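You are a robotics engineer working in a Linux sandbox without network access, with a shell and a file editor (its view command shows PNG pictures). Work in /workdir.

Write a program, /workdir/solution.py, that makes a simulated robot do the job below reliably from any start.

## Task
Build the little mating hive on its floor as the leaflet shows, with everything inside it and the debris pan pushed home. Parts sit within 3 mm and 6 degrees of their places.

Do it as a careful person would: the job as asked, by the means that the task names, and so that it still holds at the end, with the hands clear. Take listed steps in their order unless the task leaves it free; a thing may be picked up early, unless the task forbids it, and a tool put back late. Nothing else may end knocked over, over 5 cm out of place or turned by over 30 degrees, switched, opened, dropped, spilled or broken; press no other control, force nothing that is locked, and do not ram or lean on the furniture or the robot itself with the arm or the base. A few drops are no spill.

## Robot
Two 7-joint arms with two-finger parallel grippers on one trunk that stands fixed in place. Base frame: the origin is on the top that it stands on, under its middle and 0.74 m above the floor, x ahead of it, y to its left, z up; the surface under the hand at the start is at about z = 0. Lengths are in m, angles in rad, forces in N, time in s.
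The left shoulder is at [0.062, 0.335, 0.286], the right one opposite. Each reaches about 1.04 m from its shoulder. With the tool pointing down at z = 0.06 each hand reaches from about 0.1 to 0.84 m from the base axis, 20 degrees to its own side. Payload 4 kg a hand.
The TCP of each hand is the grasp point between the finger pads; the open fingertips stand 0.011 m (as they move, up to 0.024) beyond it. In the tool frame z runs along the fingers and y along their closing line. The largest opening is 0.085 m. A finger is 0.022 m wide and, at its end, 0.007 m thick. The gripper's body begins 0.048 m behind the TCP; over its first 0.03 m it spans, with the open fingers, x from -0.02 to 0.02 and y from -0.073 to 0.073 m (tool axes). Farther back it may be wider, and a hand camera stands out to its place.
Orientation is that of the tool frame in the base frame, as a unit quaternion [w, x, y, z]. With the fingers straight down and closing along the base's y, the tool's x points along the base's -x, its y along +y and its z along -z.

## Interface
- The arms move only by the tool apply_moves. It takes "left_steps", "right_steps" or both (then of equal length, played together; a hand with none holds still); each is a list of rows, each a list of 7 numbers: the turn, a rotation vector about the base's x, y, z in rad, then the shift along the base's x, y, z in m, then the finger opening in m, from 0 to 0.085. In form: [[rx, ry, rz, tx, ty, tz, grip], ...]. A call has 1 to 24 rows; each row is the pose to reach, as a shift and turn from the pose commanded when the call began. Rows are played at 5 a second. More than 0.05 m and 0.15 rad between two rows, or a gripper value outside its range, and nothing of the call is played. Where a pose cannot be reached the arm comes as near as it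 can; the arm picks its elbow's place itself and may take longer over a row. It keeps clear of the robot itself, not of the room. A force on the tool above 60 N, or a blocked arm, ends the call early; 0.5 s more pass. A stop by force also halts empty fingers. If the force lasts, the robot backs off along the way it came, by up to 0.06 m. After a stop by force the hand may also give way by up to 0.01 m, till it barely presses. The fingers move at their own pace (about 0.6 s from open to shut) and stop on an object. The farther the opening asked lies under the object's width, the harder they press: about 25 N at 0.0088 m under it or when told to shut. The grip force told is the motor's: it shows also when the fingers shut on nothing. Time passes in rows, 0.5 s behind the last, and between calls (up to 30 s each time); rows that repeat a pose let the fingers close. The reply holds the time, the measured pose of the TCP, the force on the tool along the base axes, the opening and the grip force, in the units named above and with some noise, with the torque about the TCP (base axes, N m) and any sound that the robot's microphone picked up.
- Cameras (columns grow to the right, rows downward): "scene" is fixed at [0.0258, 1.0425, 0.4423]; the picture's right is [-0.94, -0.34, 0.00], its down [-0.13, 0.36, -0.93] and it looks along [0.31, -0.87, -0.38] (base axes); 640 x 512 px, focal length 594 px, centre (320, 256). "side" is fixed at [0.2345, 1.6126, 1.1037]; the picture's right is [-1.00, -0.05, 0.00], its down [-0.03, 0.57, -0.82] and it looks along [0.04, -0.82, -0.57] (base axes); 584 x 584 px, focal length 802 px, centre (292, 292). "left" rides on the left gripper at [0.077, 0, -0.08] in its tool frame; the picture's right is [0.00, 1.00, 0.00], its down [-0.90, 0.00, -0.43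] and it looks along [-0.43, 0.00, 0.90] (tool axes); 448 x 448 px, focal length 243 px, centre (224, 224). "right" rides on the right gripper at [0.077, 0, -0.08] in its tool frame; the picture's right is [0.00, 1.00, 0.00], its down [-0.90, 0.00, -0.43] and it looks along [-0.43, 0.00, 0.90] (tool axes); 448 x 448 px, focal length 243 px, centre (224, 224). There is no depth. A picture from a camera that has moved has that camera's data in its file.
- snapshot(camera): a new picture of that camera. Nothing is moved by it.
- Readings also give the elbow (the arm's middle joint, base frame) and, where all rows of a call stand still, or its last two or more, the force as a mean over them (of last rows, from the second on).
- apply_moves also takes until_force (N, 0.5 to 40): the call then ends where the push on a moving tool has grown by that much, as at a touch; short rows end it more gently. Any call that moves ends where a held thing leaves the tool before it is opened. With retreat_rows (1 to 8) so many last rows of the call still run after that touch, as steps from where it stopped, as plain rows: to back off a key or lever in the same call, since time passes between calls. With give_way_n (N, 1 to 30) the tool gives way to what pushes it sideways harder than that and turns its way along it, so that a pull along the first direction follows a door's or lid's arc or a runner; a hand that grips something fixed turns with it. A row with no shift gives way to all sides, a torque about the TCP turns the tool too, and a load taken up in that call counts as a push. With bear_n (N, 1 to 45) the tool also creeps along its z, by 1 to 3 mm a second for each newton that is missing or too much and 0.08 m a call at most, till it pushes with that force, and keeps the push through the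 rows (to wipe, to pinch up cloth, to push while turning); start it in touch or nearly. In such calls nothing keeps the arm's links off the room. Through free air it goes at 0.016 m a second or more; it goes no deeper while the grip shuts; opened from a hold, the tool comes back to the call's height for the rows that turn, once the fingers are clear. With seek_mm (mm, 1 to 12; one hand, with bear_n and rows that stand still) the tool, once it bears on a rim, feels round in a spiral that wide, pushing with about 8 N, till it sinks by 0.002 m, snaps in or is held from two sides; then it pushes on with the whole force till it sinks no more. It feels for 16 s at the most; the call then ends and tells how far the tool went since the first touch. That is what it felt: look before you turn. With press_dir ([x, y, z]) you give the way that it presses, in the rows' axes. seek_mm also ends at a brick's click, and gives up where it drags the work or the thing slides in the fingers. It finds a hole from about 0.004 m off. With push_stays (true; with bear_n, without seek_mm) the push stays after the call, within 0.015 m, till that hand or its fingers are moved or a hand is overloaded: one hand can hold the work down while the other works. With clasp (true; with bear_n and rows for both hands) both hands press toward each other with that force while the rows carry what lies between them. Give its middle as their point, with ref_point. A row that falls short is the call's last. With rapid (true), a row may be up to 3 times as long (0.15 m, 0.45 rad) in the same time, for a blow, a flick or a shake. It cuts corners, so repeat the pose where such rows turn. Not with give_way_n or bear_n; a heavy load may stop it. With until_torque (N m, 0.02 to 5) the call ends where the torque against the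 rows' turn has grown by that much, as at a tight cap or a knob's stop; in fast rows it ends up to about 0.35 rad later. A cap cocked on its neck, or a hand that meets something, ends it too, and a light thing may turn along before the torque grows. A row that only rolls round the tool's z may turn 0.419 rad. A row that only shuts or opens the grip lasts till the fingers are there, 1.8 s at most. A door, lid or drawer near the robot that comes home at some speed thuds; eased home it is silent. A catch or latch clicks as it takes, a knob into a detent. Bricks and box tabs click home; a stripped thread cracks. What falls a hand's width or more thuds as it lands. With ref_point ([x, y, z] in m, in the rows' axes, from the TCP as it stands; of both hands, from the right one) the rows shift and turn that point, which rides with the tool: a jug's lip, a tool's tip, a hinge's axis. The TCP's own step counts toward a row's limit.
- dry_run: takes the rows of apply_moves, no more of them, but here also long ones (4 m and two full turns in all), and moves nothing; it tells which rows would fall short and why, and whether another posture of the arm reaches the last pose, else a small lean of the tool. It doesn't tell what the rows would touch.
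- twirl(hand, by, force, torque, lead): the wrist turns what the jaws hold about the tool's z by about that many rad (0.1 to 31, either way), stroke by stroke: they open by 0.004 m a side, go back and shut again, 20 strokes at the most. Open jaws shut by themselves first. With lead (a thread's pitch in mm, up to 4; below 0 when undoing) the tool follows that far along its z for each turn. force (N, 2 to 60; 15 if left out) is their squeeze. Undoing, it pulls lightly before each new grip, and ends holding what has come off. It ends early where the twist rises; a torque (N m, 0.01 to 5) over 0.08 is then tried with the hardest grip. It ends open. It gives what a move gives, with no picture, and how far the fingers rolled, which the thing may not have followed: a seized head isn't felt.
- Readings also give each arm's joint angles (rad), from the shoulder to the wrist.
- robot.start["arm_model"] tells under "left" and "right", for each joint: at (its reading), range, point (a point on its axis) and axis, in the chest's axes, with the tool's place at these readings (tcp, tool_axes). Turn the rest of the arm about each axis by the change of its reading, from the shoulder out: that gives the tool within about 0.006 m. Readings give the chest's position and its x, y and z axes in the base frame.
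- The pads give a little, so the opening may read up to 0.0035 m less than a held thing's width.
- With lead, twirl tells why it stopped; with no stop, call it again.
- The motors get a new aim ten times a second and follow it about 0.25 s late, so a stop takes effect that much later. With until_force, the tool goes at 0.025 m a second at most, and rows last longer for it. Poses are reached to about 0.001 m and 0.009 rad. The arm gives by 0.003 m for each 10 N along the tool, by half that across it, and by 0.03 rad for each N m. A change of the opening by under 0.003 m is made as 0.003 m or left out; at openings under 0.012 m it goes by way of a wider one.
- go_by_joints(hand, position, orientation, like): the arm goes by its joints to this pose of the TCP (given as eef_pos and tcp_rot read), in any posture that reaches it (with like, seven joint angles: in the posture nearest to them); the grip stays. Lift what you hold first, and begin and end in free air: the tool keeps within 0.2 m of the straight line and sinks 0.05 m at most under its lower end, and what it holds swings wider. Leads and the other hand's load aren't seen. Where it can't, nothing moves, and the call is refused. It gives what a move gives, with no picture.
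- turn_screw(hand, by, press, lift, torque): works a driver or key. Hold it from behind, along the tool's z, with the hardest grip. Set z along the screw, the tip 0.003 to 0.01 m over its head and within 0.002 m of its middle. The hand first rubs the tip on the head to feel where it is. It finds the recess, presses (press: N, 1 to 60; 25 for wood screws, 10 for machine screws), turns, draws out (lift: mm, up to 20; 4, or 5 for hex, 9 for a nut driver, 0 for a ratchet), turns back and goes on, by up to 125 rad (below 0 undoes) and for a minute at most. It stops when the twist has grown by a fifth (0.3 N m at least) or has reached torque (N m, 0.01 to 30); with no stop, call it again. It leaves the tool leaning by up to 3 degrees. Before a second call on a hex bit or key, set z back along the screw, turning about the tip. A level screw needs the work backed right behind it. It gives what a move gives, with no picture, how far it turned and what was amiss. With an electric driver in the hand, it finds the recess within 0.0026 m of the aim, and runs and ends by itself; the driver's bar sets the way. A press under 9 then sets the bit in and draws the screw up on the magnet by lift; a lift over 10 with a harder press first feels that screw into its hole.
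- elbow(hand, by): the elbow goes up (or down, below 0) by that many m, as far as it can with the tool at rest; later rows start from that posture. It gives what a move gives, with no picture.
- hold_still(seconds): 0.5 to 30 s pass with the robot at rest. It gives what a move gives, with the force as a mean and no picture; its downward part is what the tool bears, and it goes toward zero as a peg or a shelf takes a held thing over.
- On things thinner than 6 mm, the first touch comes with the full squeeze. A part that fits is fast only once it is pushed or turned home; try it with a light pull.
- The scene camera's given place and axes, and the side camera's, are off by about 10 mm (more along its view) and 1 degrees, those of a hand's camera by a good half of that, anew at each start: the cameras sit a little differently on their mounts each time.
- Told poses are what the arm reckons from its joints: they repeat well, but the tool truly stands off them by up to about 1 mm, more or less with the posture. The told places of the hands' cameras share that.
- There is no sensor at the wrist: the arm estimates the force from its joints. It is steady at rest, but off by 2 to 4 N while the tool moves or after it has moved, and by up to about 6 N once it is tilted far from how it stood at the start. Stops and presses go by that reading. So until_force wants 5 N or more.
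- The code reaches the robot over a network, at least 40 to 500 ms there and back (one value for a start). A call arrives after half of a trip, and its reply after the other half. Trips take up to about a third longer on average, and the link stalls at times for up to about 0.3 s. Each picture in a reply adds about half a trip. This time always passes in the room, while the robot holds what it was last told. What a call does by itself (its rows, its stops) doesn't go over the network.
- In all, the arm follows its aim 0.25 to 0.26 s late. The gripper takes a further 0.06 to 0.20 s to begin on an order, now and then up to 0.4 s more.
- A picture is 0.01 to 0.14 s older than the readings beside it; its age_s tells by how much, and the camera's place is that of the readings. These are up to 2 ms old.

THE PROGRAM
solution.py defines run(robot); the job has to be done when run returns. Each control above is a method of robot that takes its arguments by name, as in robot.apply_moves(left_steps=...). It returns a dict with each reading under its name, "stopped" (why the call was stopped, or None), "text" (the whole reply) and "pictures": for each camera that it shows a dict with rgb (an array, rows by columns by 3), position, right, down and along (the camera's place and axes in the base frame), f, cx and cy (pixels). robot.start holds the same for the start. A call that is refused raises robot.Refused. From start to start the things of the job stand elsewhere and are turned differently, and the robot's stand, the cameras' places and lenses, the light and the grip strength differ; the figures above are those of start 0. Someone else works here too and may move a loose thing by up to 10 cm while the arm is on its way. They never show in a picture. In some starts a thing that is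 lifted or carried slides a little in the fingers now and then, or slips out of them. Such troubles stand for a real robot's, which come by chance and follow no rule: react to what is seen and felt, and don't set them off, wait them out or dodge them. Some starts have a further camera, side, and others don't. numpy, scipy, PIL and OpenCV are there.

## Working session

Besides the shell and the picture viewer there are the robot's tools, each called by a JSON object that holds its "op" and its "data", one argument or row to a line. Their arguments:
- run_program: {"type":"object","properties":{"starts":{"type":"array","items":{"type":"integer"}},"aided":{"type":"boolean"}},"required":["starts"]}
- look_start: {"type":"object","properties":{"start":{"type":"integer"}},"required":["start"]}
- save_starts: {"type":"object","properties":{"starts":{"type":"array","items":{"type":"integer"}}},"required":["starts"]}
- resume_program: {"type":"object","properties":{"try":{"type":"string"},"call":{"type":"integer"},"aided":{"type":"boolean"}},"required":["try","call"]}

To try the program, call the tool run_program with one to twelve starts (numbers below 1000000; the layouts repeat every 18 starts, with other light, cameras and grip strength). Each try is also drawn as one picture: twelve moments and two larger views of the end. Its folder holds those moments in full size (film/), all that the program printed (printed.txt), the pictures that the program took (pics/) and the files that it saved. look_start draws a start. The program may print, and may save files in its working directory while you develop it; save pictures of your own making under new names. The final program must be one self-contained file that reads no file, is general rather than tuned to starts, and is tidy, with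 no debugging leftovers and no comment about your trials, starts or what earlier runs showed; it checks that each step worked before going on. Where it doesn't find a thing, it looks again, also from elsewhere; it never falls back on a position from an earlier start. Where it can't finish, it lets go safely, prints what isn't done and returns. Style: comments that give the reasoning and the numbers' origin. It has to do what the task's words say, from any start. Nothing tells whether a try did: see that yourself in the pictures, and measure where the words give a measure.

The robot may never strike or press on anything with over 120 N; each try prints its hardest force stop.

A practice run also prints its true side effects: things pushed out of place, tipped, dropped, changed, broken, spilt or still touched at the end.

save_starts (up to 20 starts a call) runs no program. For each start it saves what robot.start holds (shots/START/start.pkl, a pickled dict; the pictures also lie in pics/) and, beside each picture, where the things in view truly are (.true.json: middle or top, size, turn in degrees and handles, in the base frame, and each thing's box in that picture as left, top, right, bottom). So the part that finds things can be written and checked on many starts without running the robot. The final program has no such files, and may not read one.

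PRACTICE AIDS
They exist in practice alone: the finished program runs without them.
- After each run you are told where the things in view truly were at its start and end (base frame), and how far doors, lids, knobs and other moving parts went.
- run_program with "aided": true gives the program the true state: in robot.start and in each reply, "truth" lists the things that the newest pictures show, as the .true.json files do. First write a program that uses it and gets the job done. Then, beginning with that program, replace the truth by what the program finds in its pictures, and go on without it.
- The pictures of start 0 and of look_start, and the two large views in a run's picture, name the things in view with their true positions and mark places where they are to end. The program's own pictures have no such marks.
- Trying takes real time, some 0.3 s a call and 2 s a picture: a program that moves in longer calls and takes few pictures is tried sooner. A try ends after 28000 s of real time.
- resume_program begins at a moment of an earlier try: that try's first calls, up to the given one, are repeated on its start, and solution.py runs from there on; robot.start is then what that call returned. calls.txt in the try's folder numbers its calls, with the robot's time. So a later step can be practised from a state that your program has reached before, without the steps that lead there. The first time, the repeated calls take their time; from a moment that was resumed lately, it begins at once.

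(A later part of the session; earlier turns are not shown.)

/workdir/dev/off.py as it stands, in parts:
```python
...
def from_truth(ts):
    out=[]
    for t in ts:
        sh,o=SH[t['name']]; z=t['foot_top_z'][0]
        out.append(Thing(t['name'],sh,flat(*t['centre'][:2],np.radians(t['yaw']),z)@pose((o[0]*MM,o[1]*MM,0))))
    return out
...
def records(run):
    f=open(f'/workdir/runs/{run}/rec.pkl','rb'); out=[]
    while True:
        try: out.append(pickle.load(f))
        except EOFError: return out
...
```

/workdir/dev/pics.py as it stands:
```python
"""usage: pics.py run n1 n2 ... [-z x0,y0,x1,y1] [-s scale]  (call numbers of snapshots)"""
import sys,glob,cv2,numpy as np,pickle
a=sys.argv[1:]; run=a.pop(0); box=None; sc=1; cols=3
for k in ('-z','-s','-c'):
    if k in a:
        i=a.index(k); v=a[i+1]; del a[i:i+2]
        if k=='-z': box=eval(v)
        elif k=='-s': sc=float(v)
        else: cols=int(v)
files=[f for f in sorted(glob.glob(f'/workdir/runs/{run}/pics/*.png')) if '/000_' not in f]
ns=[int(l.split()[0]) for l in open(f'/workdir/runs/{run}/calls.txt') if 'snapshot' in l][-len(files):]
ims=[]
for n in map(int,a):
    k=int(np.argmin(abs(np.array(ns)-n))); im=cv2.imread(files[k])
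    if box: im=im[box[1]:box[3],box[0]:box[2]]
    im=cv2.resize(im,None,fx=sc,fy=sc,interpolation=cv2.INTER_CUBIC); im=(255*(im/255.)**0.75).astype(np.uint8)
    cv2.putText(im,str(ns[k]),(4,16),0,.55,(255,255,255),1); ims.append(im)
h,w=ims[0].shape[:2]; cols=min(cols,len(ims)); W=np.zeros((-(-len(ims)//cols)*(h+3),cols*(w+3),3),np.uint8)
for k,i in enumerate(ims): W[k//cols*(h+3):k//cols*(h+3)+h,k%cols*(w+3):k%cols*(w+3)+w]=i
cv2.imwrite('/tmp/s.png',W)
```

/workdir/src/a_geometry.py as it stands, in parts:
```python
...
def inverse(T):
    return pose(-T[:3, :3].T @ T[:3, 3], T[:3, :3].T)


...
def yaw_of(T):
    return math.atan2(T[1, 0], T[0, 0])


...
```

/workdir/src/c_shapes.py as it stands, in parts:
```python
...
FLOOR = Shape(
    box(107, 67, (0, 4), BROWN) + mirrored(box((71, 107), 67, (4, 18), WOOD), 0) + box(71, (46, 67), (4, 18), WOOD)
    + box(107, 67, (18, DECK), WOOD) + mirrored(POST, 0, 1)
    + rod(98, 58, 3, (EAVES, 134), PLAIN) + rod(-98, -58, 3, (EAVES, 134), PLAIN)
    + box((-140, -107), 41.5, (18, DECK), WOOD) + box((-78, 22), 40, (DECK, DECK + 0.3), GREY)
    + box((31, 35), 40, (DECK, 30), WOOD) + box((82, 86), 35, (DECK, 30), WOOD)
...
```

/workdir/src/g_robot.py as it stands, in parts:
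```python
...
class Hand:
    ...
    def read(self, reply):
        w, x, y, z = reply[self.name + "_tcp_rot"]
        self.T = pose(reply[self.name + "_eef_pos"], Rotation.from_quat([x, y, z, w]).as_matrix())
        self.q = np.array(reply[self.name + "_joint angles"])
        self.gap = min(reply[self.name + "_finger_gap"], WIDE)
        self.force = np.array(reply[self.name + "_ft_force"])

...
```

```bash
cd /workdir; cat > dev/n.sh <<'E'
#!/bin/bash
# usage: n.sh run [from-call] [to-call]
awk -v a=${2:-43} -v b=${3:-99999} '{n=substr($1,2)+0} n>=a && n<=b' /workdir/runs/$1/notes.txt | grep -v "confirm\|home_in\|^\[[0-9]*\] is " | sed 's/np.float64//g; s/np.int64//g; s/the commanded pose now.*//; s/the force on the tool changed by as much as was asked/force/' | python3 -c "
import sys,re
for l in sys.stdin: print(re.sub(r' +',' ',re.sub(r'(\d\.\d\d)\d+',r'\1',l.rstrip()))[:230])"
E
chmod +x dev/n.sh; dev/n.sh 017_start17 | head -50; echo; dev/n.sh 017_start1 | head -40
```

```text
[52] gap 16 of 16
[56] follow debris pan 0.49
[56] wide 0.50 ((0.00), 0.07)
[56] measure debris pan <488.4 166.6 152.7 yaw 172.50 tilt 0.39> moved [ 0.09 0.03 -0.13] sd [3.39 3.09 4.12 0.64 0.47 0.68] 0.51 0.77 388
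[56] lifted 0.71 0.44
[61] witness [-137.62 -115.30 330.61]
[65] follow debris pan 0.65
[65] base <257.2 57.5 -0.0 yaw 72.73 tilt 0.28> [-0.21 1.62 -0.14] 0.56 5230
[65] measure debris pan <-2.9 -135.1 48.9 yaw -0.79 tilt 0.61> moved [-0.59 -0.19 -0.31 ] sd [2.54 2.75 2.34 0.47 0.39 0.44] 0.65 0.93 1616
[71] follow debris pan 0.64
[71] base <258.0 57.5 -0.4 yaw 72.84 tilt 0.72> [ 0.00 0.05 -0.12] 0.56 5250
[71] measure debris pan <0.4 -123.0 5.2 yaw -0.05 tilt 0.58> moved [-0.66 -0.05 -0.42] sd [2.64 2.79 2.50 0.48 0.40 0.47] 0.64 0.88 1542
[78] lined up 0 <0.2 -125.5 4.7 yaw -0.05 tilt 0.17>
[83] follow debris pan 0.61
[83] base <257.8 56.2 -0.6 yaw 72.44 tilt 0.60> [-1.86 -0.88 0.11] 0.72 5128
[83] measure debris pan <2.0 -120.0 3.9 yaw -0.02 tilt 2.27> moved [0.56 0.16 0.03] sd [2.79 7.25 2.9 0.50 0.40 0.44] 0.58 0.89 1166
[83] entered False 1.5 <2.0 -120.0 3.9 yaw -0.02 tilt 2.27> [-0.8 1. -1.1]
[86] lined up 1 <0.1 -125.6 5.6 yaw 0.08 tilt 0.23>
[91] follow debris pan 0.64
[91] base <256.5 56.8 -0.4 yaw 72.47 tilt 0.25> [-0.18 -0.12 0.12] 0.72 5018
[91] measure debris pan <0.7 -115.7 5.3 yaw -0.04 tilt 0.45> moved [0.22 0.00 0.29] sd [2.75 2.86 2.77 0.49 0.40 0.5 ] 0.63 0.88 1166
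[91] entered False 5.8 <0.7 -115.7 5.3 yaw -0.04 tilt 0.45> [-0.3 0.7 -2. ]
[93] seated 34.7 <0.6 -86.8 5.0 yaw -0.15 tilt 0.09> [ 0.6 0.2 -0.7]
[96] PUSH left [ 0. -96. 30.94] 3.39e-05
[101] base <256.3 57.6 0.1 yaw 72.64 tilt 0.13> [0.01 0.34 0.29] 0.30 5472
[101] TROUBLE the floor isn't where it was
[109] TROUBLE not found: floor
[120] TROUBLE not found: floor
[132] TROUBLE not found: floor
[132] Traceback (most recent call last):

[43] left [ 1.89 -0.95 1.81 -4.15 0.15 -0.20]
[43] right [ 7.06 -1.71 9.02 -2.45 -0.32 -6.42 ]
[43] CHECKPOINT survey cpu 19 wall 122
[43] site here <242.4 106.6 0.4 yaw 87.00 tilt 0.08> 7.38 1398
[43] CHECKPOINT site cpu 30 wall 135
[43] TAKE debris pan left lean 0 [ 0. -78.5 32.92] open 40 cost 0.29
[53] gap 15.9 of 16
[57] follow debris pan 0.54
[57] wide 0.69 ((0.00), 0.00)
[57] measure debris pan <462.0 320.8 152.8 yaw -95.35 tilt 0.24> moved [ 0.19 -0.06 -0.07 ] sd [3.04 3.26 2.38 0.62 0.44 0.63 ] 0.70 0.72 790
[57] lifted 2.75 0.22
[59] witness [-280.05 -84.74 215.91]
[63] follow debris pan 0.72
[63] base <243.2 108.8 0.6 yaw 87.16 tilt 0.13> [0.77 2.15 0.15] 0.71 4634
[63] measure debris pan <-4.1 -133.8 50.1 yaw 0.23 tilt 0.45> moved [ 0.29 -0.20 0.40] sd [1.89 2.56 1.90 0.48 0.39 0.41] 0.73 0.88 2114
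[69] follow debris pan 0.73
[69] base <243.1 109.1 0.8 yaw 87.13 tilt 0.20> [-0.39 -0.61 0.15] 0.73 4636
[69] measure debris pan <-0.5 -125.5 5.8 yaw 0.29 tilt 0.37> moved [ 0.03 -0.39 -0.26] sd [2.02 2.96 1.94 0.49 0.38 0.44] 0.70 0.91 2106
[76] lined up 0 <0.1 -125.8 5.5 yaw -0.16 tilt 0.07>
[81] follow debris pan 0.68
[81] base <243.2 108.2 1.0 yaw 86.86 tilt 0.36> [-0.15 -1.46 0.18] 0.42 4378
[81] measure debris pan <2.6 -117.2 3.8 yaw 0.37 tilt 0.84> moved [-0.25 0.14 0.88] sd [2.09 3.06 2.10 0.51 0.40 0.50] 0.70 0.88 1758
[81] entered False 4.33 <2.6 -117.2 3.8 yaw 0.37 tilt 0.84> [ 1.3 -0.7 -0.6]
[83] seated 34.5 <-0.1 -87.0 5.7 yaw -0.09 tilt 0.16> [ 0.8 -0.9 -0.3]
[86] PUSH left [ 0. -96. 30.94] 8.69e-05
[91] base <243.1 104.7 1.8 yaw 86.78 tilt 0.39> [ 0.41 -3.42 0.48] 0.18 4746
[91] TROUBLE the floor isn't where it was
[95] PUSH left [ 0. -96. 30.94] 2.45e-06
[100] base <211.6 107.4 0.3 yaw 86.99 tilt 0.19> [ 0.60 -1.99 0.16] 0.86 2348
[100] measure debris pan <1.4 -88.7 2.3 yaw -0.93 tilt 3.19> moved [ 1.47 -1.69 -2.02] sd [7.52 3.97 4.19 0.27 0.36 0.38] 0.18 0.86 1838
[102] stopped apply_moves stopped in row 4 (left hand): force;
[104] TROUBLE the hand met something on its way to the debris pan
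[104] PUSH left [ 0. -96. 30.94] 0.00
[109] base <211.3 107.8 0.5 yaw 87.04 tilt 0.39> [-0.31 0.10 0.04] 0.80 2450
[109] measure debris pan <2.1 -89.1 0.9 yaw -0.23 tilt 3.94> moved [ 0.72 -0.38 -1.44] sd [7.51 3.35 3.95 0.35 0.37 0.42] 0.23 0.90 1846
[111] stopped apply_moves stopped in row 4 (left hand): force;
[113] TROUBLE the hand met something on its way to the debris pan
[113] PUSH left [ 0. -96. 30.94] 0.00
[118] base <211.2 107.7 0.6 yaw 87.07 tilt 0.46> [ 0.04 -0.20 0.09] 0.75 2542
[118] measure debris pan <3.3 -90.0 -0.7 yaw -1.06 tilt 3.52> moved [ 1.15 -0.95 -1.63] sd [7.18 3.33 3.76 0.31 0.33 0.38] 0.26 0.91 1858
```

```bash
cd /workdir && python3 dev/pics.py 017_start1 63 69 81 91 100 109 -s 1.3 -c 3; grep -n snapshot runs/017_start1/calls.txt | sed -n 13,40p | cut -c1-80 | tr '\n' ';'
```

```text
48:48 135.3 s snapshot;51:51 141.6 s snapshot;57:57 150.3 s snapshot;61:61 169.1 s snapshot;63:63 170.3 s snapshot;67:67 175.3 s snapshot;69:69 176.6 s snapshot;79:79 189.4 s snapshot;81:81 190.7 s snapshot;89:89 200.5 s snapshot;91:91 201.8 s snapshot;95:95 248.2 s snapshot;98:98 251.4 s snapshot;100:100 252.7 s snapshot;107:107 263.0 s snapshot;109:109 264.3 s snapshot;116:116 275.4 s snapshot;118:118 276.7 s snapshot;
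```

View /tmp/s.png

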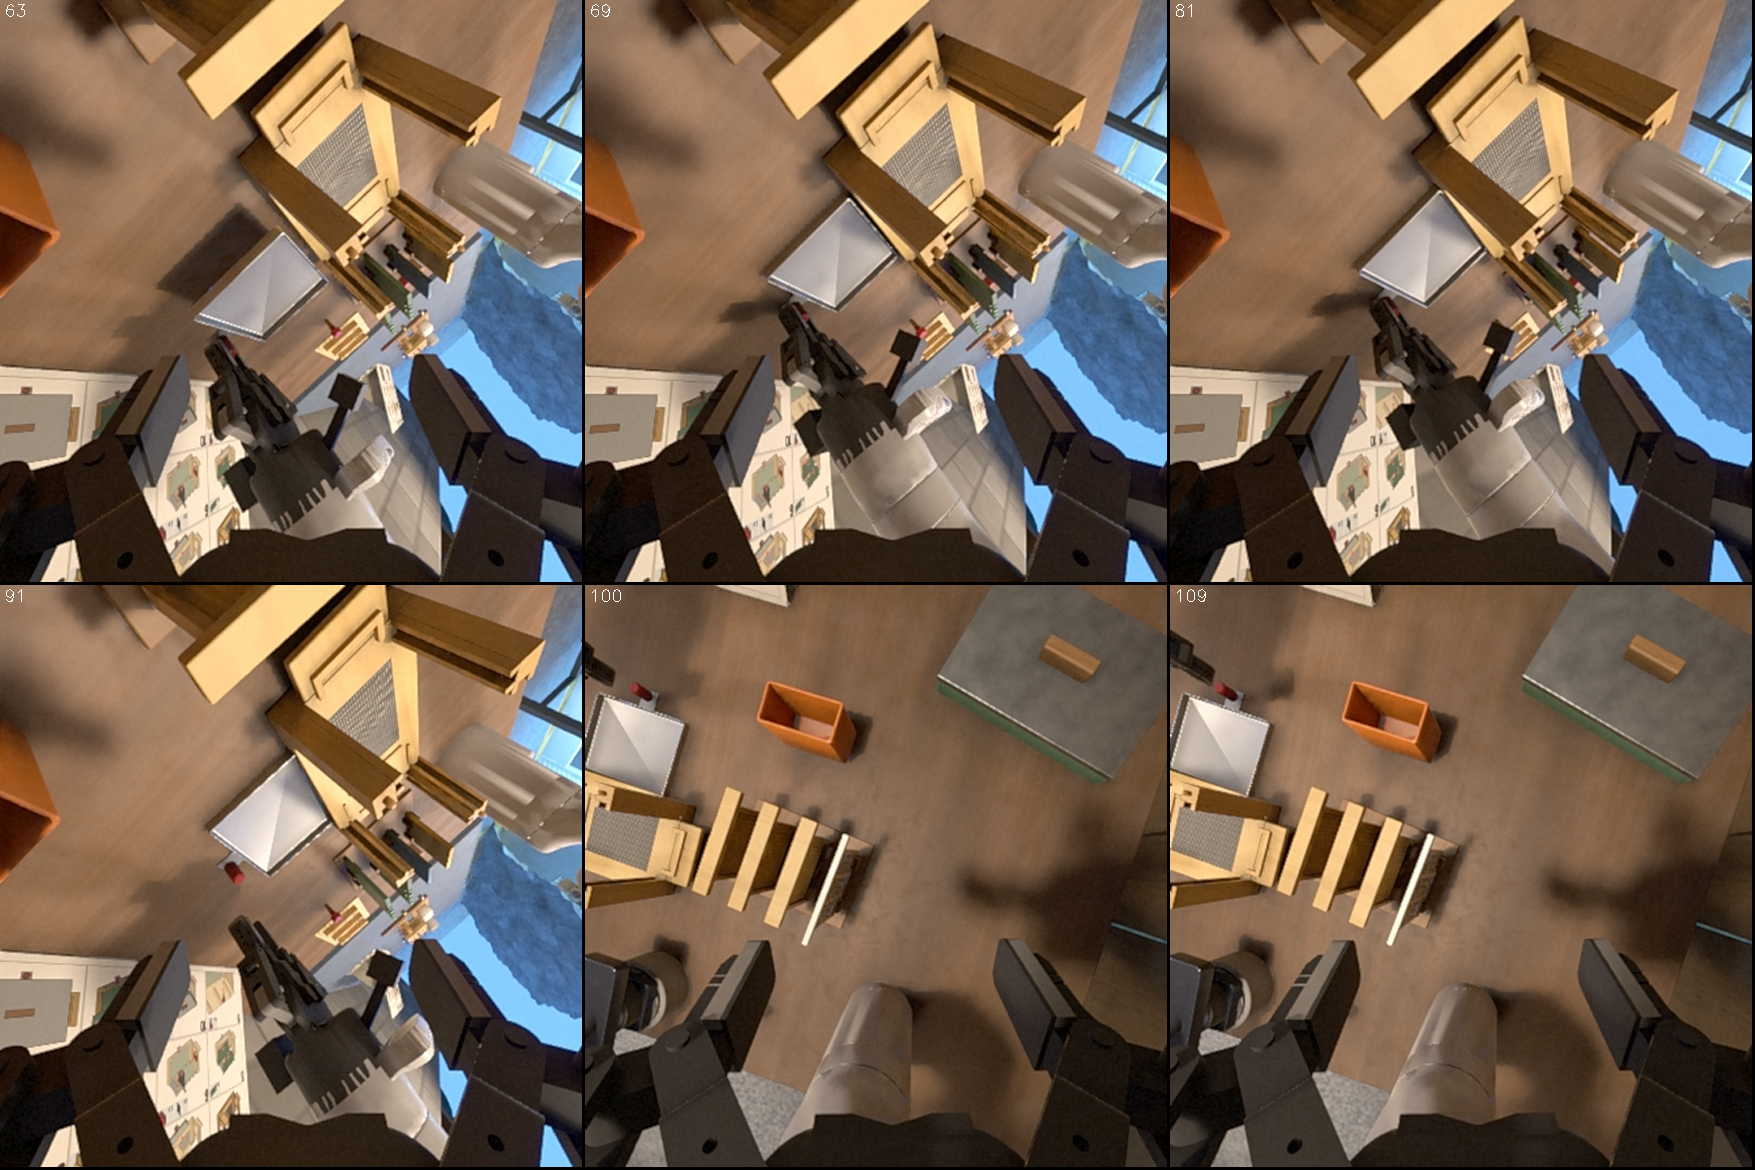

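```bash
cd /workdir && cat > dev/tr.py <<'E'
"""usage: tr.py run from to name : true pose of a part in the floor's frame, per call"""
exec(open('/workdir/dev/off.py').read())
run,a,b,name=sys.argv[1],int(sys.argv[2]),int(sys.argv[3]),sys.argv[4]
R=records(run); n0=int(open(f'/workdir/runs/{run}/notes.txt').readline().split(']')[0][1:]) if False else 0
tot=sum(1 for l in open(f'/workdir/runs/{run}/calls.txt') if l[0].isdigit()); n0=tot-(len(R)-1)
last=None
for i,(n,kw,r) in enumerate(R):
    if a<=i+n0<=b and isinstance(r,dict) and 'truth' in r:
        ts=[t for t in r['truth'] if t['name']=='hive floor' or name in t['name']]; th=from_truth(ts)
        F=[x for x in th if x.shape is FLOOR]
        if not F: continue
        F=F[0].T; o='floor %.1f %.1f %.0f'%(*F[:2,3]*1000,np.degrees(yaw_of(F)))
        for x,t in zip(th,ts):
            if x.shape is not FLOOR:
                M=inverse(F)@x.T
                if np.abs(M[:2,3]).max()<.2: o+=' | %.1f %.1f foot %.0f yaw %.0f tilt %s'%(*M[:3,3]*1000,np.degrees(yaw_of(M)),t['tilt'])
        if o!=last: print(i+n0,n[:8],o)
        last=o
E
python3 dev/tr.py 017_start17 60 101 pan; echo; python3 dev/tr.py 017_start1 60 90 pan; echo; dev/n.sh 017_start0 | head -60
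```

```text
60 go_by_jo floor 258.1 54.7 72 | 0.7 -133.4 foot 47 yaw 0 tilt 0
61 go_by_jo floor 258.1 54.7 72 | 0.7 -133.4 foot 47 yaw 0 tilt 1
66 apply_mo floor 258.1 54.7 72 | 3.7 -133.4 foot 48 yaw 1 tilt 1
67 apply_mo floor 258.1 54.7 72 | 4.7 -123.6 foot 3 yaw 1 tilt 1
68 hold_sti floor 258.1 54.7 72 | 4.0 -124.9 foot 3 yaw 1 tilt 1
72 apply_mo floor 258.1 54.7 72 | 3.4 -126.1 foot 2 yaw 1 tilt 1
73 apply_mo floor 258.1 54.7 72 | 4.3 -125.8 foot 4 yaw 1 tilt 1
74 apply_mo floor 258.1 54.7 72 | 4.7 -126.8 foot 3 yaw 1 tilt 1
75 apply_mo floor 258.1 54.7 72 | 4.7 -126.8 foot 2 yaw 1 tilt 1
76 apply_mo floor 258.1 54.7 72 | 4.3 -125.8 foot 2 yaw 1 tilt 1
77 apply_mo floor 258.1 54.7 72 | 4.7 -126.8 foot 2 yaw 1 tilt 1
79 apply_mo floor 252.8 55.8 73 | 2.9 -121.7 foot 1 yaw 0 tilt 1
84 apply_mo floor 252.8 55.8 73 | 1.5 -127.4 foot 2 yaw 0 tilt 1
86 apply_mo floor 252.8 55.8 73 | 1.5 -127.4 foot 3 yaw 0 tilt 1
87 apply_mo floor 252.8 55.8 73 | 1.7 -117.9 foot 3 yaw 0 tilt 1
92 apply_mo floor 244.7 64.1 77 | -4.4 -104.5 foot 3 yaw -10 tilt 0
93 apply_mo floor 243.4 65.1 78 | -5.4 -102.6 foot 3 yaw -12 tilt 1
94 apply_mo floor 243.4 65.1 78 | -5.4 -102.6 foot 0 yaw -12 tilt 2

60 hold_sti floor 243.9 106.5 87 | 0.3 -134.8 foot 47 yaw -0 tilt 0
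61 snapshot floor 243.9 106.5 87 | 0.3 -134.8 foot 48 yaw -0 tilt 0
64 apply_mo floor 243.9 106.5 87 | 3.4 -136.7 foot 47 yaw -0 tilt 1
65 apply_mo floor 243.9 106.5 87 | 4.8 -125.6 foot 2 yaw -0 tilt 1
72 apply_mo floor 243.9 106.5 87 | 4.9 -126.6 foot 1 yaw -0 tilt 0
73 apply_mo floor 243.9 106.5 87 | 4.9 -126.6 foot 2 yaw -0 tilt 1
77 apply_mo floor 238.9 106.5 87 | 4.6 -121.6 foot 1 yaw -0 tilt 1
82 apply_mo floor 215.9 107.5 87 | 4.0 -119.6 foot 3 yaw -2 tilt 0
83 apply_mo floor 211.9 107.5 87 | 4.0 -119.6 foot 3 yaw -2 tilt 0
84 apply_mo floor 211.9 107.5 87 | 4.0 -119.6 foot 0 yaw -2 tilt 1

[55] gap 25.3 of 25
[59] follow floor 0.45
[59] wide 0.46 ((0.00), 0.04)
[59] measure floor <221.1 -19.1 149.4 yaw -96.95 tilt 0.56> moved [-0.03 -0.14 0.13] sd [2.07 3.46 2.04 0.67 0.43 0.65] 0.45 0.89 2370
[59] lifted 0.99 0.91
[62] follow floor 0.48
[62] wide 0.46 ((0.00), 0.00)
[62] measure floor <249.2 0.5 159.9 yaw -134.72 tilt 0.40> moved [-0.01 -0.04 -0.00] sd [2.03 3.11 2.05 0.64 0.43 0.64] 0.48 0.87 2362
[66] follow floor 0.47
[66] wide 0.48 ((0.00), 0.03)
[66] measure floor <250.7 -0.8 4.6 yaw -135.15 tilt 0.48> moved [ 0.00 0.00 -0.00] sd [2.07 3.17 2.04 0.65 0.43 0.64] 0.47 0.91 2388
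[73] lined up 0 <249.7 0.5 4.6 yaw -134.69 tilt 0.32>
[74] stopped apply_moves stopped in row 6 (left hand): force;
[74] entered True -1.7 <248.8 1.0 1.7 yaw -134.79 tilt 0.72> [-1.4 1. -2.2]
[79] CHECKPOINT site cpu 88 wall 361
[79] TAKE debris pan right lean 0 [ 0. -78.5 32.92] open 40 cost 0.11
[92] gap 16 of 16
[96] follow debris pan 0.52
[96] wide 0.57 ((0.00), 0.07)
[96] measure debris pan <437.1 -61.6 151.7 yaw -172.91 tilt 0.86> moved [ 1.00 0.30 -0.78] sd [3.43 3.90 4.14 0.66 0.47 0.69] 0.51 0.78 422
[96] lifted 4.12 1.07
[99] witness [-140.69 -107.87 329.12]
[103] follow debris pan 0.50
[103] wide 0.56 ((0.00), 0.06)
[103] base <242.3 0.6 -0.6 yaw -134.77 tilt 0.09> [ 0.78 -2.61 -0.49] 0.41 5304
[103] measure debris pan <-5.1 -137.1 49.7 yaw -0.60 tilt 0.81> moved [-0.64 0.64 -0.40] sd [2.52 3.13 2.30 0.49 0.38 0.49] 0.51 0.89 1774
[109] follow debris pan 0.53
[109] wide 0.58 ((0.00), 0.06)
[109] base <241.7 -2.2 -1.4 yaw -133.92 tilt 0.17> [-0.20 -0.85 -0.42] 0.42 5326
[109] measure debris pan <-3.1 -126.1 5.8 yaw -0.82 tilt 0.29> moved [-0.10 -0.07 -0.09] sd [2.62 3.21 2.44 0.50 0.39 0.52] 0.54 0.87 1666
[112] lined up 0 <0.0 -125.5 5.2 yaw 0.06 tilt 0.14>
[117] follow debris pan 0.48
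[117] wide 0.57 ((0.00), 0.02)
[117] base <241.8 -2.1 -1.3 yaw -133.94 tilt 0.19> [1.38 1.12 0.33] 0.31 5112
[119] TROUBLE the floor isn't where it was
[124] witness [-140.40 -106.86 330.65]
[128] follow debris pan 0.52
[128] wide 0.60 ((0.00), 0.03)
[128] base <253.3 2.7 -0.4 yaw -132.48 tilt 0.36> [-0.26 -3.26 -0.44] 0.77 5278
[128] measure debris pan <-6.9 -137.8 49.3 yaw -2.04 tilt 0.73> moved [-0.07 -0.02 0.42] sd [2.60 3.42 2.37 0.50 0.38 0.51] 0.51 0.87 1774
[134] follow debris pan 0.49
[134] wide 0.56 ((0.00), 0.07)
[134] base <252.7 2.1 -0.9 yaw -132.42 tilt 0.55> [-0.13 0.34 -0.36 ] 0.79 5278
[134] measure debris pan <-0.8 -125.1 6.7 yaw 0.33 tilt 0.34> moved [-0.17 0.28 -0.55] sd [2.87 3.74 2.95 0.54 0.41 0.61] 0.49 0.87 1662
[141] lined up 0 <0.0 -125.3 4.8 yaw -0.18 tilt 0.36>
[146] follow debris pan 0.46
[146] wide 0.55 ((0.00), 0.04)
[146] base <253.9 1.5 -1.1 yaw -133.94 tilt 0.53> [ 1.56 0.22 -0.01] 0.48 5066
[146] measure debris pan <3.2 -119.9 5.0 yaw 1.80 tilt 0.57> moved [0.41 0.39 0.42] sd [2.82 3.47 3.03 0.54 0.41 0.61 ] 0.47 0.86 1512
[146] entered False 1.59 <3.2 -119.9 5.0 yaw 1.80 tilt 0.57> [-2. 2. 1.1]
[154] lined up 1 <-1.1 -125.5 6.0 yaw -0.06 tilt 0.34>
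[159] follow debris pan 0.47
[159] wide 0.54 ((0.00), 0.02)
[159] base <256.4 -0.1 -1.1 yaw -134.65 tilt 0.71> [ 1.19 0.63 -0.11] 0.54 5058
[159] measure debris pan <-0.9 -116.7 6.6 yaw 0.38 tilt 0.72> moved [ 0.08 -0.01 0.05] sd [2.84 3.64 3.11 0.55 0.40 0.65] 0.47 0.87 1328
[159] entered False 4.84 <-0.9 -116.7 6.6 yaw 0.38 tilt 0.72> [-1.6 0.3 1.5]
[161] seated 33.5 <0.1 -88.0 5.9 yaw 0.02 tilt 0.11> [-2.2 1.5 0. ]
[164] PUSH right [ 0. -96. 30.94] 0.00
[169] base <256.5 -3.4 -1.2 yaw -135.23 tilt 0.76> [ 0.87 -2.08 -0.09] 0.27 5294
[169] TROUBLE the floor isn't where it was
```

```bash
cd /workdir && ls && wc -l src/*.py dev/*.py && cat src/a_geometry.py src/b_arm.py
```

```text
__pycache__
dev
pics
runs
shots
solution.py
src
start0
    86 src/a_geometry.py
   115 src/b_arm.py
   256 src/c_shapes.py
   375 src/d_vision.py
   164 src/e_world.py
   201 src/f_planning.py
   211 src/g_robot.py
   200 src/h_transfer.py
   487 src/i_job.py
    44 dev/base.py
    50 dev/exp.py
    49 dev/hook.py
    22 dev/kin.py
    30 dev/layouts.py
   170 dev/meas.py
    47 dev/models.py
   124 dev/off.py
    20 dev/pics.py
    13 dev/sheet.py
    22 dev/tail.py
    18 dev/tr.py
  2704 total
import collections
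import functools
import itertools
import math

import cv2
import numpy as np
from scipy import ndimage
from scipy.sparse.csgraph import dijkstra
from scipy.spatial.transform import Rotation

# ----------------------------------------------------------------------------
# Poses.  A pose is a 4 x 4 matrix; lengths are in metres, angles in radians.
# ----------------------------------------------------------------------------
MM = 0.001
EX, EY, EZ = np.eye(3)
HANDS = ("left", "right")


def unit(v):
    v = np.asarray(v, float)
    return v / np.linalg.norm(v, axis=-1, keepdims=True)


def turn(vector):
    """The rotation matrix of a rotation vector."""
    return cv2.Rodrigues(np.asarray(vector, float))[0]


def turn_of(rotation):
    """The rotation vector of a rotation matrix."""
    return Rotation.from_matrix(rotation[:3, :3]).as_rotvec()


def pose(place=(0, 0, 0), rotation=None):
    out = np.eye(4)
    out[:3, 3] = place
    if rotation is not None:
        out[:3, :3] = rotation
    return out


def flat(x, y, yaw=0.0, z=0.0):
    """The pose of an upright thing."""
    return pose((x, y, z), turn(EZ * yaw))


def inverse(T):
    return pose(-T[:3, :3].T @ T[:3, 3], T[:3, :3].T)


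def carry(T, points):
    """The points of a thing that stands at T."""
    return points @ T[:3, :3].T + T[:3, 3]


def shifted(T, by):
    """T moved along the outer axes."""
    return pose(T[:3, 3] + by, T[:3, :3])


def nudge(step):
    """The small motion [turn, shift] as a pose."""
    return pose(step[3:], turn(step[:3]))


def yaw_of(T):
    return math.atan2(T[1, 0], T[0, 0])


def wrap(angle):
    return (angle + np.pi) % (2 * np.pi) - np.pi


def apart(A, B):
    """The distance and the angle between two poses."""
    cosine = (np.trace(A[:3, :3].T @ B[:3, :3]) - 1) / 2
    return np.linalg.norm(A[:3, 3] - B[:3, 3]), math.acos(min(1.0, max(-1.0, cosine)))


def between(A, B, share):
    """The pose that lies this share of the straight way from A to B."""
    way = turn_of(B[:3, :3] @ A[:3, :3].T)
    return pose(A[:3, 3] + share * (B[:3, 3] - A[:3, 3]), turn(share * way) @ A[:3, :3])


# ----------------------------------------------------------------------------
# The arms.  All functions work on stacks of postures at once.
# ----------------------------------------------------------------------------
def spins(axis, angles):
    """Rotation matrices about one axis, by Rodrigues' formula."""
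    K = np.cross(np.eye(3), axis)
    angles = np.asarray(angles, float)[..., None, None]
    return np.eye(3) + np.sin(angles) * K + (1 - np.cos(angles)) * (K @ K)


def euler_zyz(R, flipped):
    """The angles of Rz Ry Rz = R: the set with the small first turn, or the other."""
    angles = np.stack([np.arctan2(R[:, 1, 2], R[:, 0, 2]), np.arccos(np.clip(R[:, 2, 2], -1, 1)),
                       np.arctan2(R[:, 2, 1], -R[:, 2, 0])], 1)
    other = wrap(angles * [1, -1, 1] + [np.pi, 0, np.pi])
    return np.where(flipped(angles)[:, None], other, angles)


class Arm:
    """The kinematics of one arm, from the model that the robot tells."""

    def __init__(self, start, hand):
        model = start["arm_model"][hand]
        chest = pose(start["chest position"], np.array(start["chest axes"]).T)
        points = carry(chest, np.array(model["point"]))
        axes = unit(np.array(model["axis"]) @ chest[:3, :3].T)
        tool = chest @ pose(model["tcp"], Rotation.from_matrix(np.array(model["tool_axes"]).T).as_matrix())
        # Turn every joint back to zero, where the arm stands straight up.
        for j in reversed(range(7)):
            R = turn(-model["at"][j] * axes[j])
            back = pose(points[j] - R @ points[j], R)
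            points[j + 1:], axes[j + 1:], tool = carry(back, points[j + 1:]), axes[j + 1:] @ R.T, back @ tool
        self.points, self.axes, self.straight = points, axes, tool
        self.signs = np.sign(axes.sum(1))
        self.low, self.high = np.array(model["range"]).T
        self.shoulder = np.array([*points[0, :2], points[1, 2]])
        self.upper, self.fore, self.wrist = np.diff([*points[[1, 3, 5], 2], tool[2, 3]])
        # Column, upper arm, forearm and wrist, each with the link that carries it; the
        # joints between them are thicker.  The flange lies 0.15 m behind the TCP.
        shoulder, elbow, wrist = (np.array([points[j - 1, 0], points[j - 1, 1] / 2 + points[j + 1, 1] / 2, points[j, 2]]) for j in (1, 3, 5))
        limbs = [(0, chain([*points[0, :2], 0.02], shoulder, 0.050)), (0, chain(shoulder, shoulder, 0.062)),
                 (1, chain(shoulder, elbow, 0.051)[1:-1]), (2, chain(elbow, elbow, 0.062)),
                 (3, chain(elbow, wrist, 0.047)[1:-1]), (4, chain(wrist, wrist, 0.052)),
                 (5, chain(wrist, carry(tool, -0.16 * EZ), 0.042)[1:])]
        self.limbs = np.vstack([balls for _, balls in limbs])
        self.carriers = np.concatenate([[link] * len(balls) for link, balls in limbs])

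    def links(self, q):
        """The motions of the seven links from the straight arm, and the tool's pose."""
        q = np.atleast_2d(q)
        out = np.zeros((len(q), 8, 4, 4))
        out[..., 3, 3] = 1
        for j in range(7):
            out[:, j, :3, :3] = R = spins(self.axes[j], q[:, j])
            out[:, j, :3, 3] = self.points[j] - R @ self.points[j]
            if j:
                out[:, j] = out[:, j - 1] @ out[:, j]
        out[:, 7] = out[:, 6] @ self.straight
        return out

    def tool(self, q):
        return self.links(q)[0, 7]

    def balls(self, q, gap, load=np.zeros((0, 4))):
        """For each posture the balls of the arm, then of the hand, then of its load."""
        links = self.links(q)
        hand = np.vstack([HAND_BALLS, finger_balls(gap), load])
        limbs = np.einsum("nbij,bj->nbi", links[:, self.carriers, :3], np.c_[self.limbs[:, :3], np.ones(len(self.limbs))])
        centres = np.concatenate([limbs, hand[:, :3] @ links[:, 7, :3, :3].swapaxes(1, 2) + links[:, 7, None, :3, 3]], 1)
        return np.dstack([centres, np.tile(np.r_[self.limbs[:, 3], hand[:, 3]], (len(links), 1))])

    def settle(self, q, goals, rounds=6):
        """The postures near q that reach the goals (damped Newton steps), and which do."""
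        q = np.array(q, float)
        for step in range(rounds + 1):
            links = self.links(q)
            tools = links[:, 7]
            miss = np.c_[goals[:, :3, 3] - tools[:, :3, 3],
                         0.3 * Rotation.from_matrix(goals[:, :3, :3] @ tools[:, :3, :3].swapaxes(-1, -2)).as_rotvec()]
            size = np.linalg.norm(miss, axis=1)
            if step == rounds or size.max() < 1e-5:
                return q, size < 2e-4
            axes = np.einsum("njab,jb->nja", links[:, :7, :3, :3], self.axes)
            points = np.einsum("njab,jb->nja", links[:, :7, :3, :3], self.points) + links[:, :7, :3, 3]
            J = np.concatenate([np.cross(axes, tools[:, None, :3, 3] - points), 0.3 * axes], 2)
            q += np.clip(J @ np.linalg.solve(J.swapaxes(-1, -2) @ J + 2e-5 * np.eye(6), miss[..., None]), -0.3, 0.3)[..., 0]

    def solve(self, goals, swivel, flip=False):
        """Postures for the goals with the elbow swung sideways from upright by swivel."""
        goals = np.asarray(goals).reshape(-1, 4, 4)
        swivel = np.broadcast_to(swivel, len(goals))[:, None]
        reach = goals[:, :3, 3] - self.wrist * goals[:, :3, 2] - self.shoulder
        span = np.linalg.norm(reach, axis=1, keepdims=True)
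        cosine = (span ** 2 - self.upper ** 2 - self.fore ** 2) / (2 * self.upper * self.fore)
        bend = np.arccos(np.clip(cosine, -0.99, 0.9999))
        lift = np.arctan2(self.fore * np.sin(bend), self.upper + self.fore * np.cos(bend))
        along = reach / span
        side = unit(np.cross(EZ, along) + 1e-9)
        out = np.cos(swivel) * np.cross(along, side) + np.sin(swivel) * side
        upper, hinge = np.cos(lift) * along + np.sin(lift) * out, np.cross(out, along)
        R = np.stack([np.cross(hinge, upper), hinge, upper], 2)
        shoulder = euler_zyz(R, lambda a: abs(a[:, 2]) > np.pi / 2)
        rest = (R @ spins(EY, bend[:, 0])).swapaxes(-1, -2) @ goals[:, :3, :3] @ self.straight[:3, :3].T
        wrist = euler_zyz(rest, lambda a: (abs(a[:, 0]) > np.pi / 2) != flip)
        q = np.c_[shoulder, bend, wrist] * self.signs
        good = (abs(cosine[:, 0]) < 1) & (self.slack(q) > -0.1)
        if good.any():
            q[good], good[good] = self.settle(q[good], goals[good])
        return q, good & (self.slack(q) > 0.02)

    def slack(self, q):
        """How far the nearest joint is from its stop."""
        return np.minimum(q - self.low, self.high - q).min(-1)
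```

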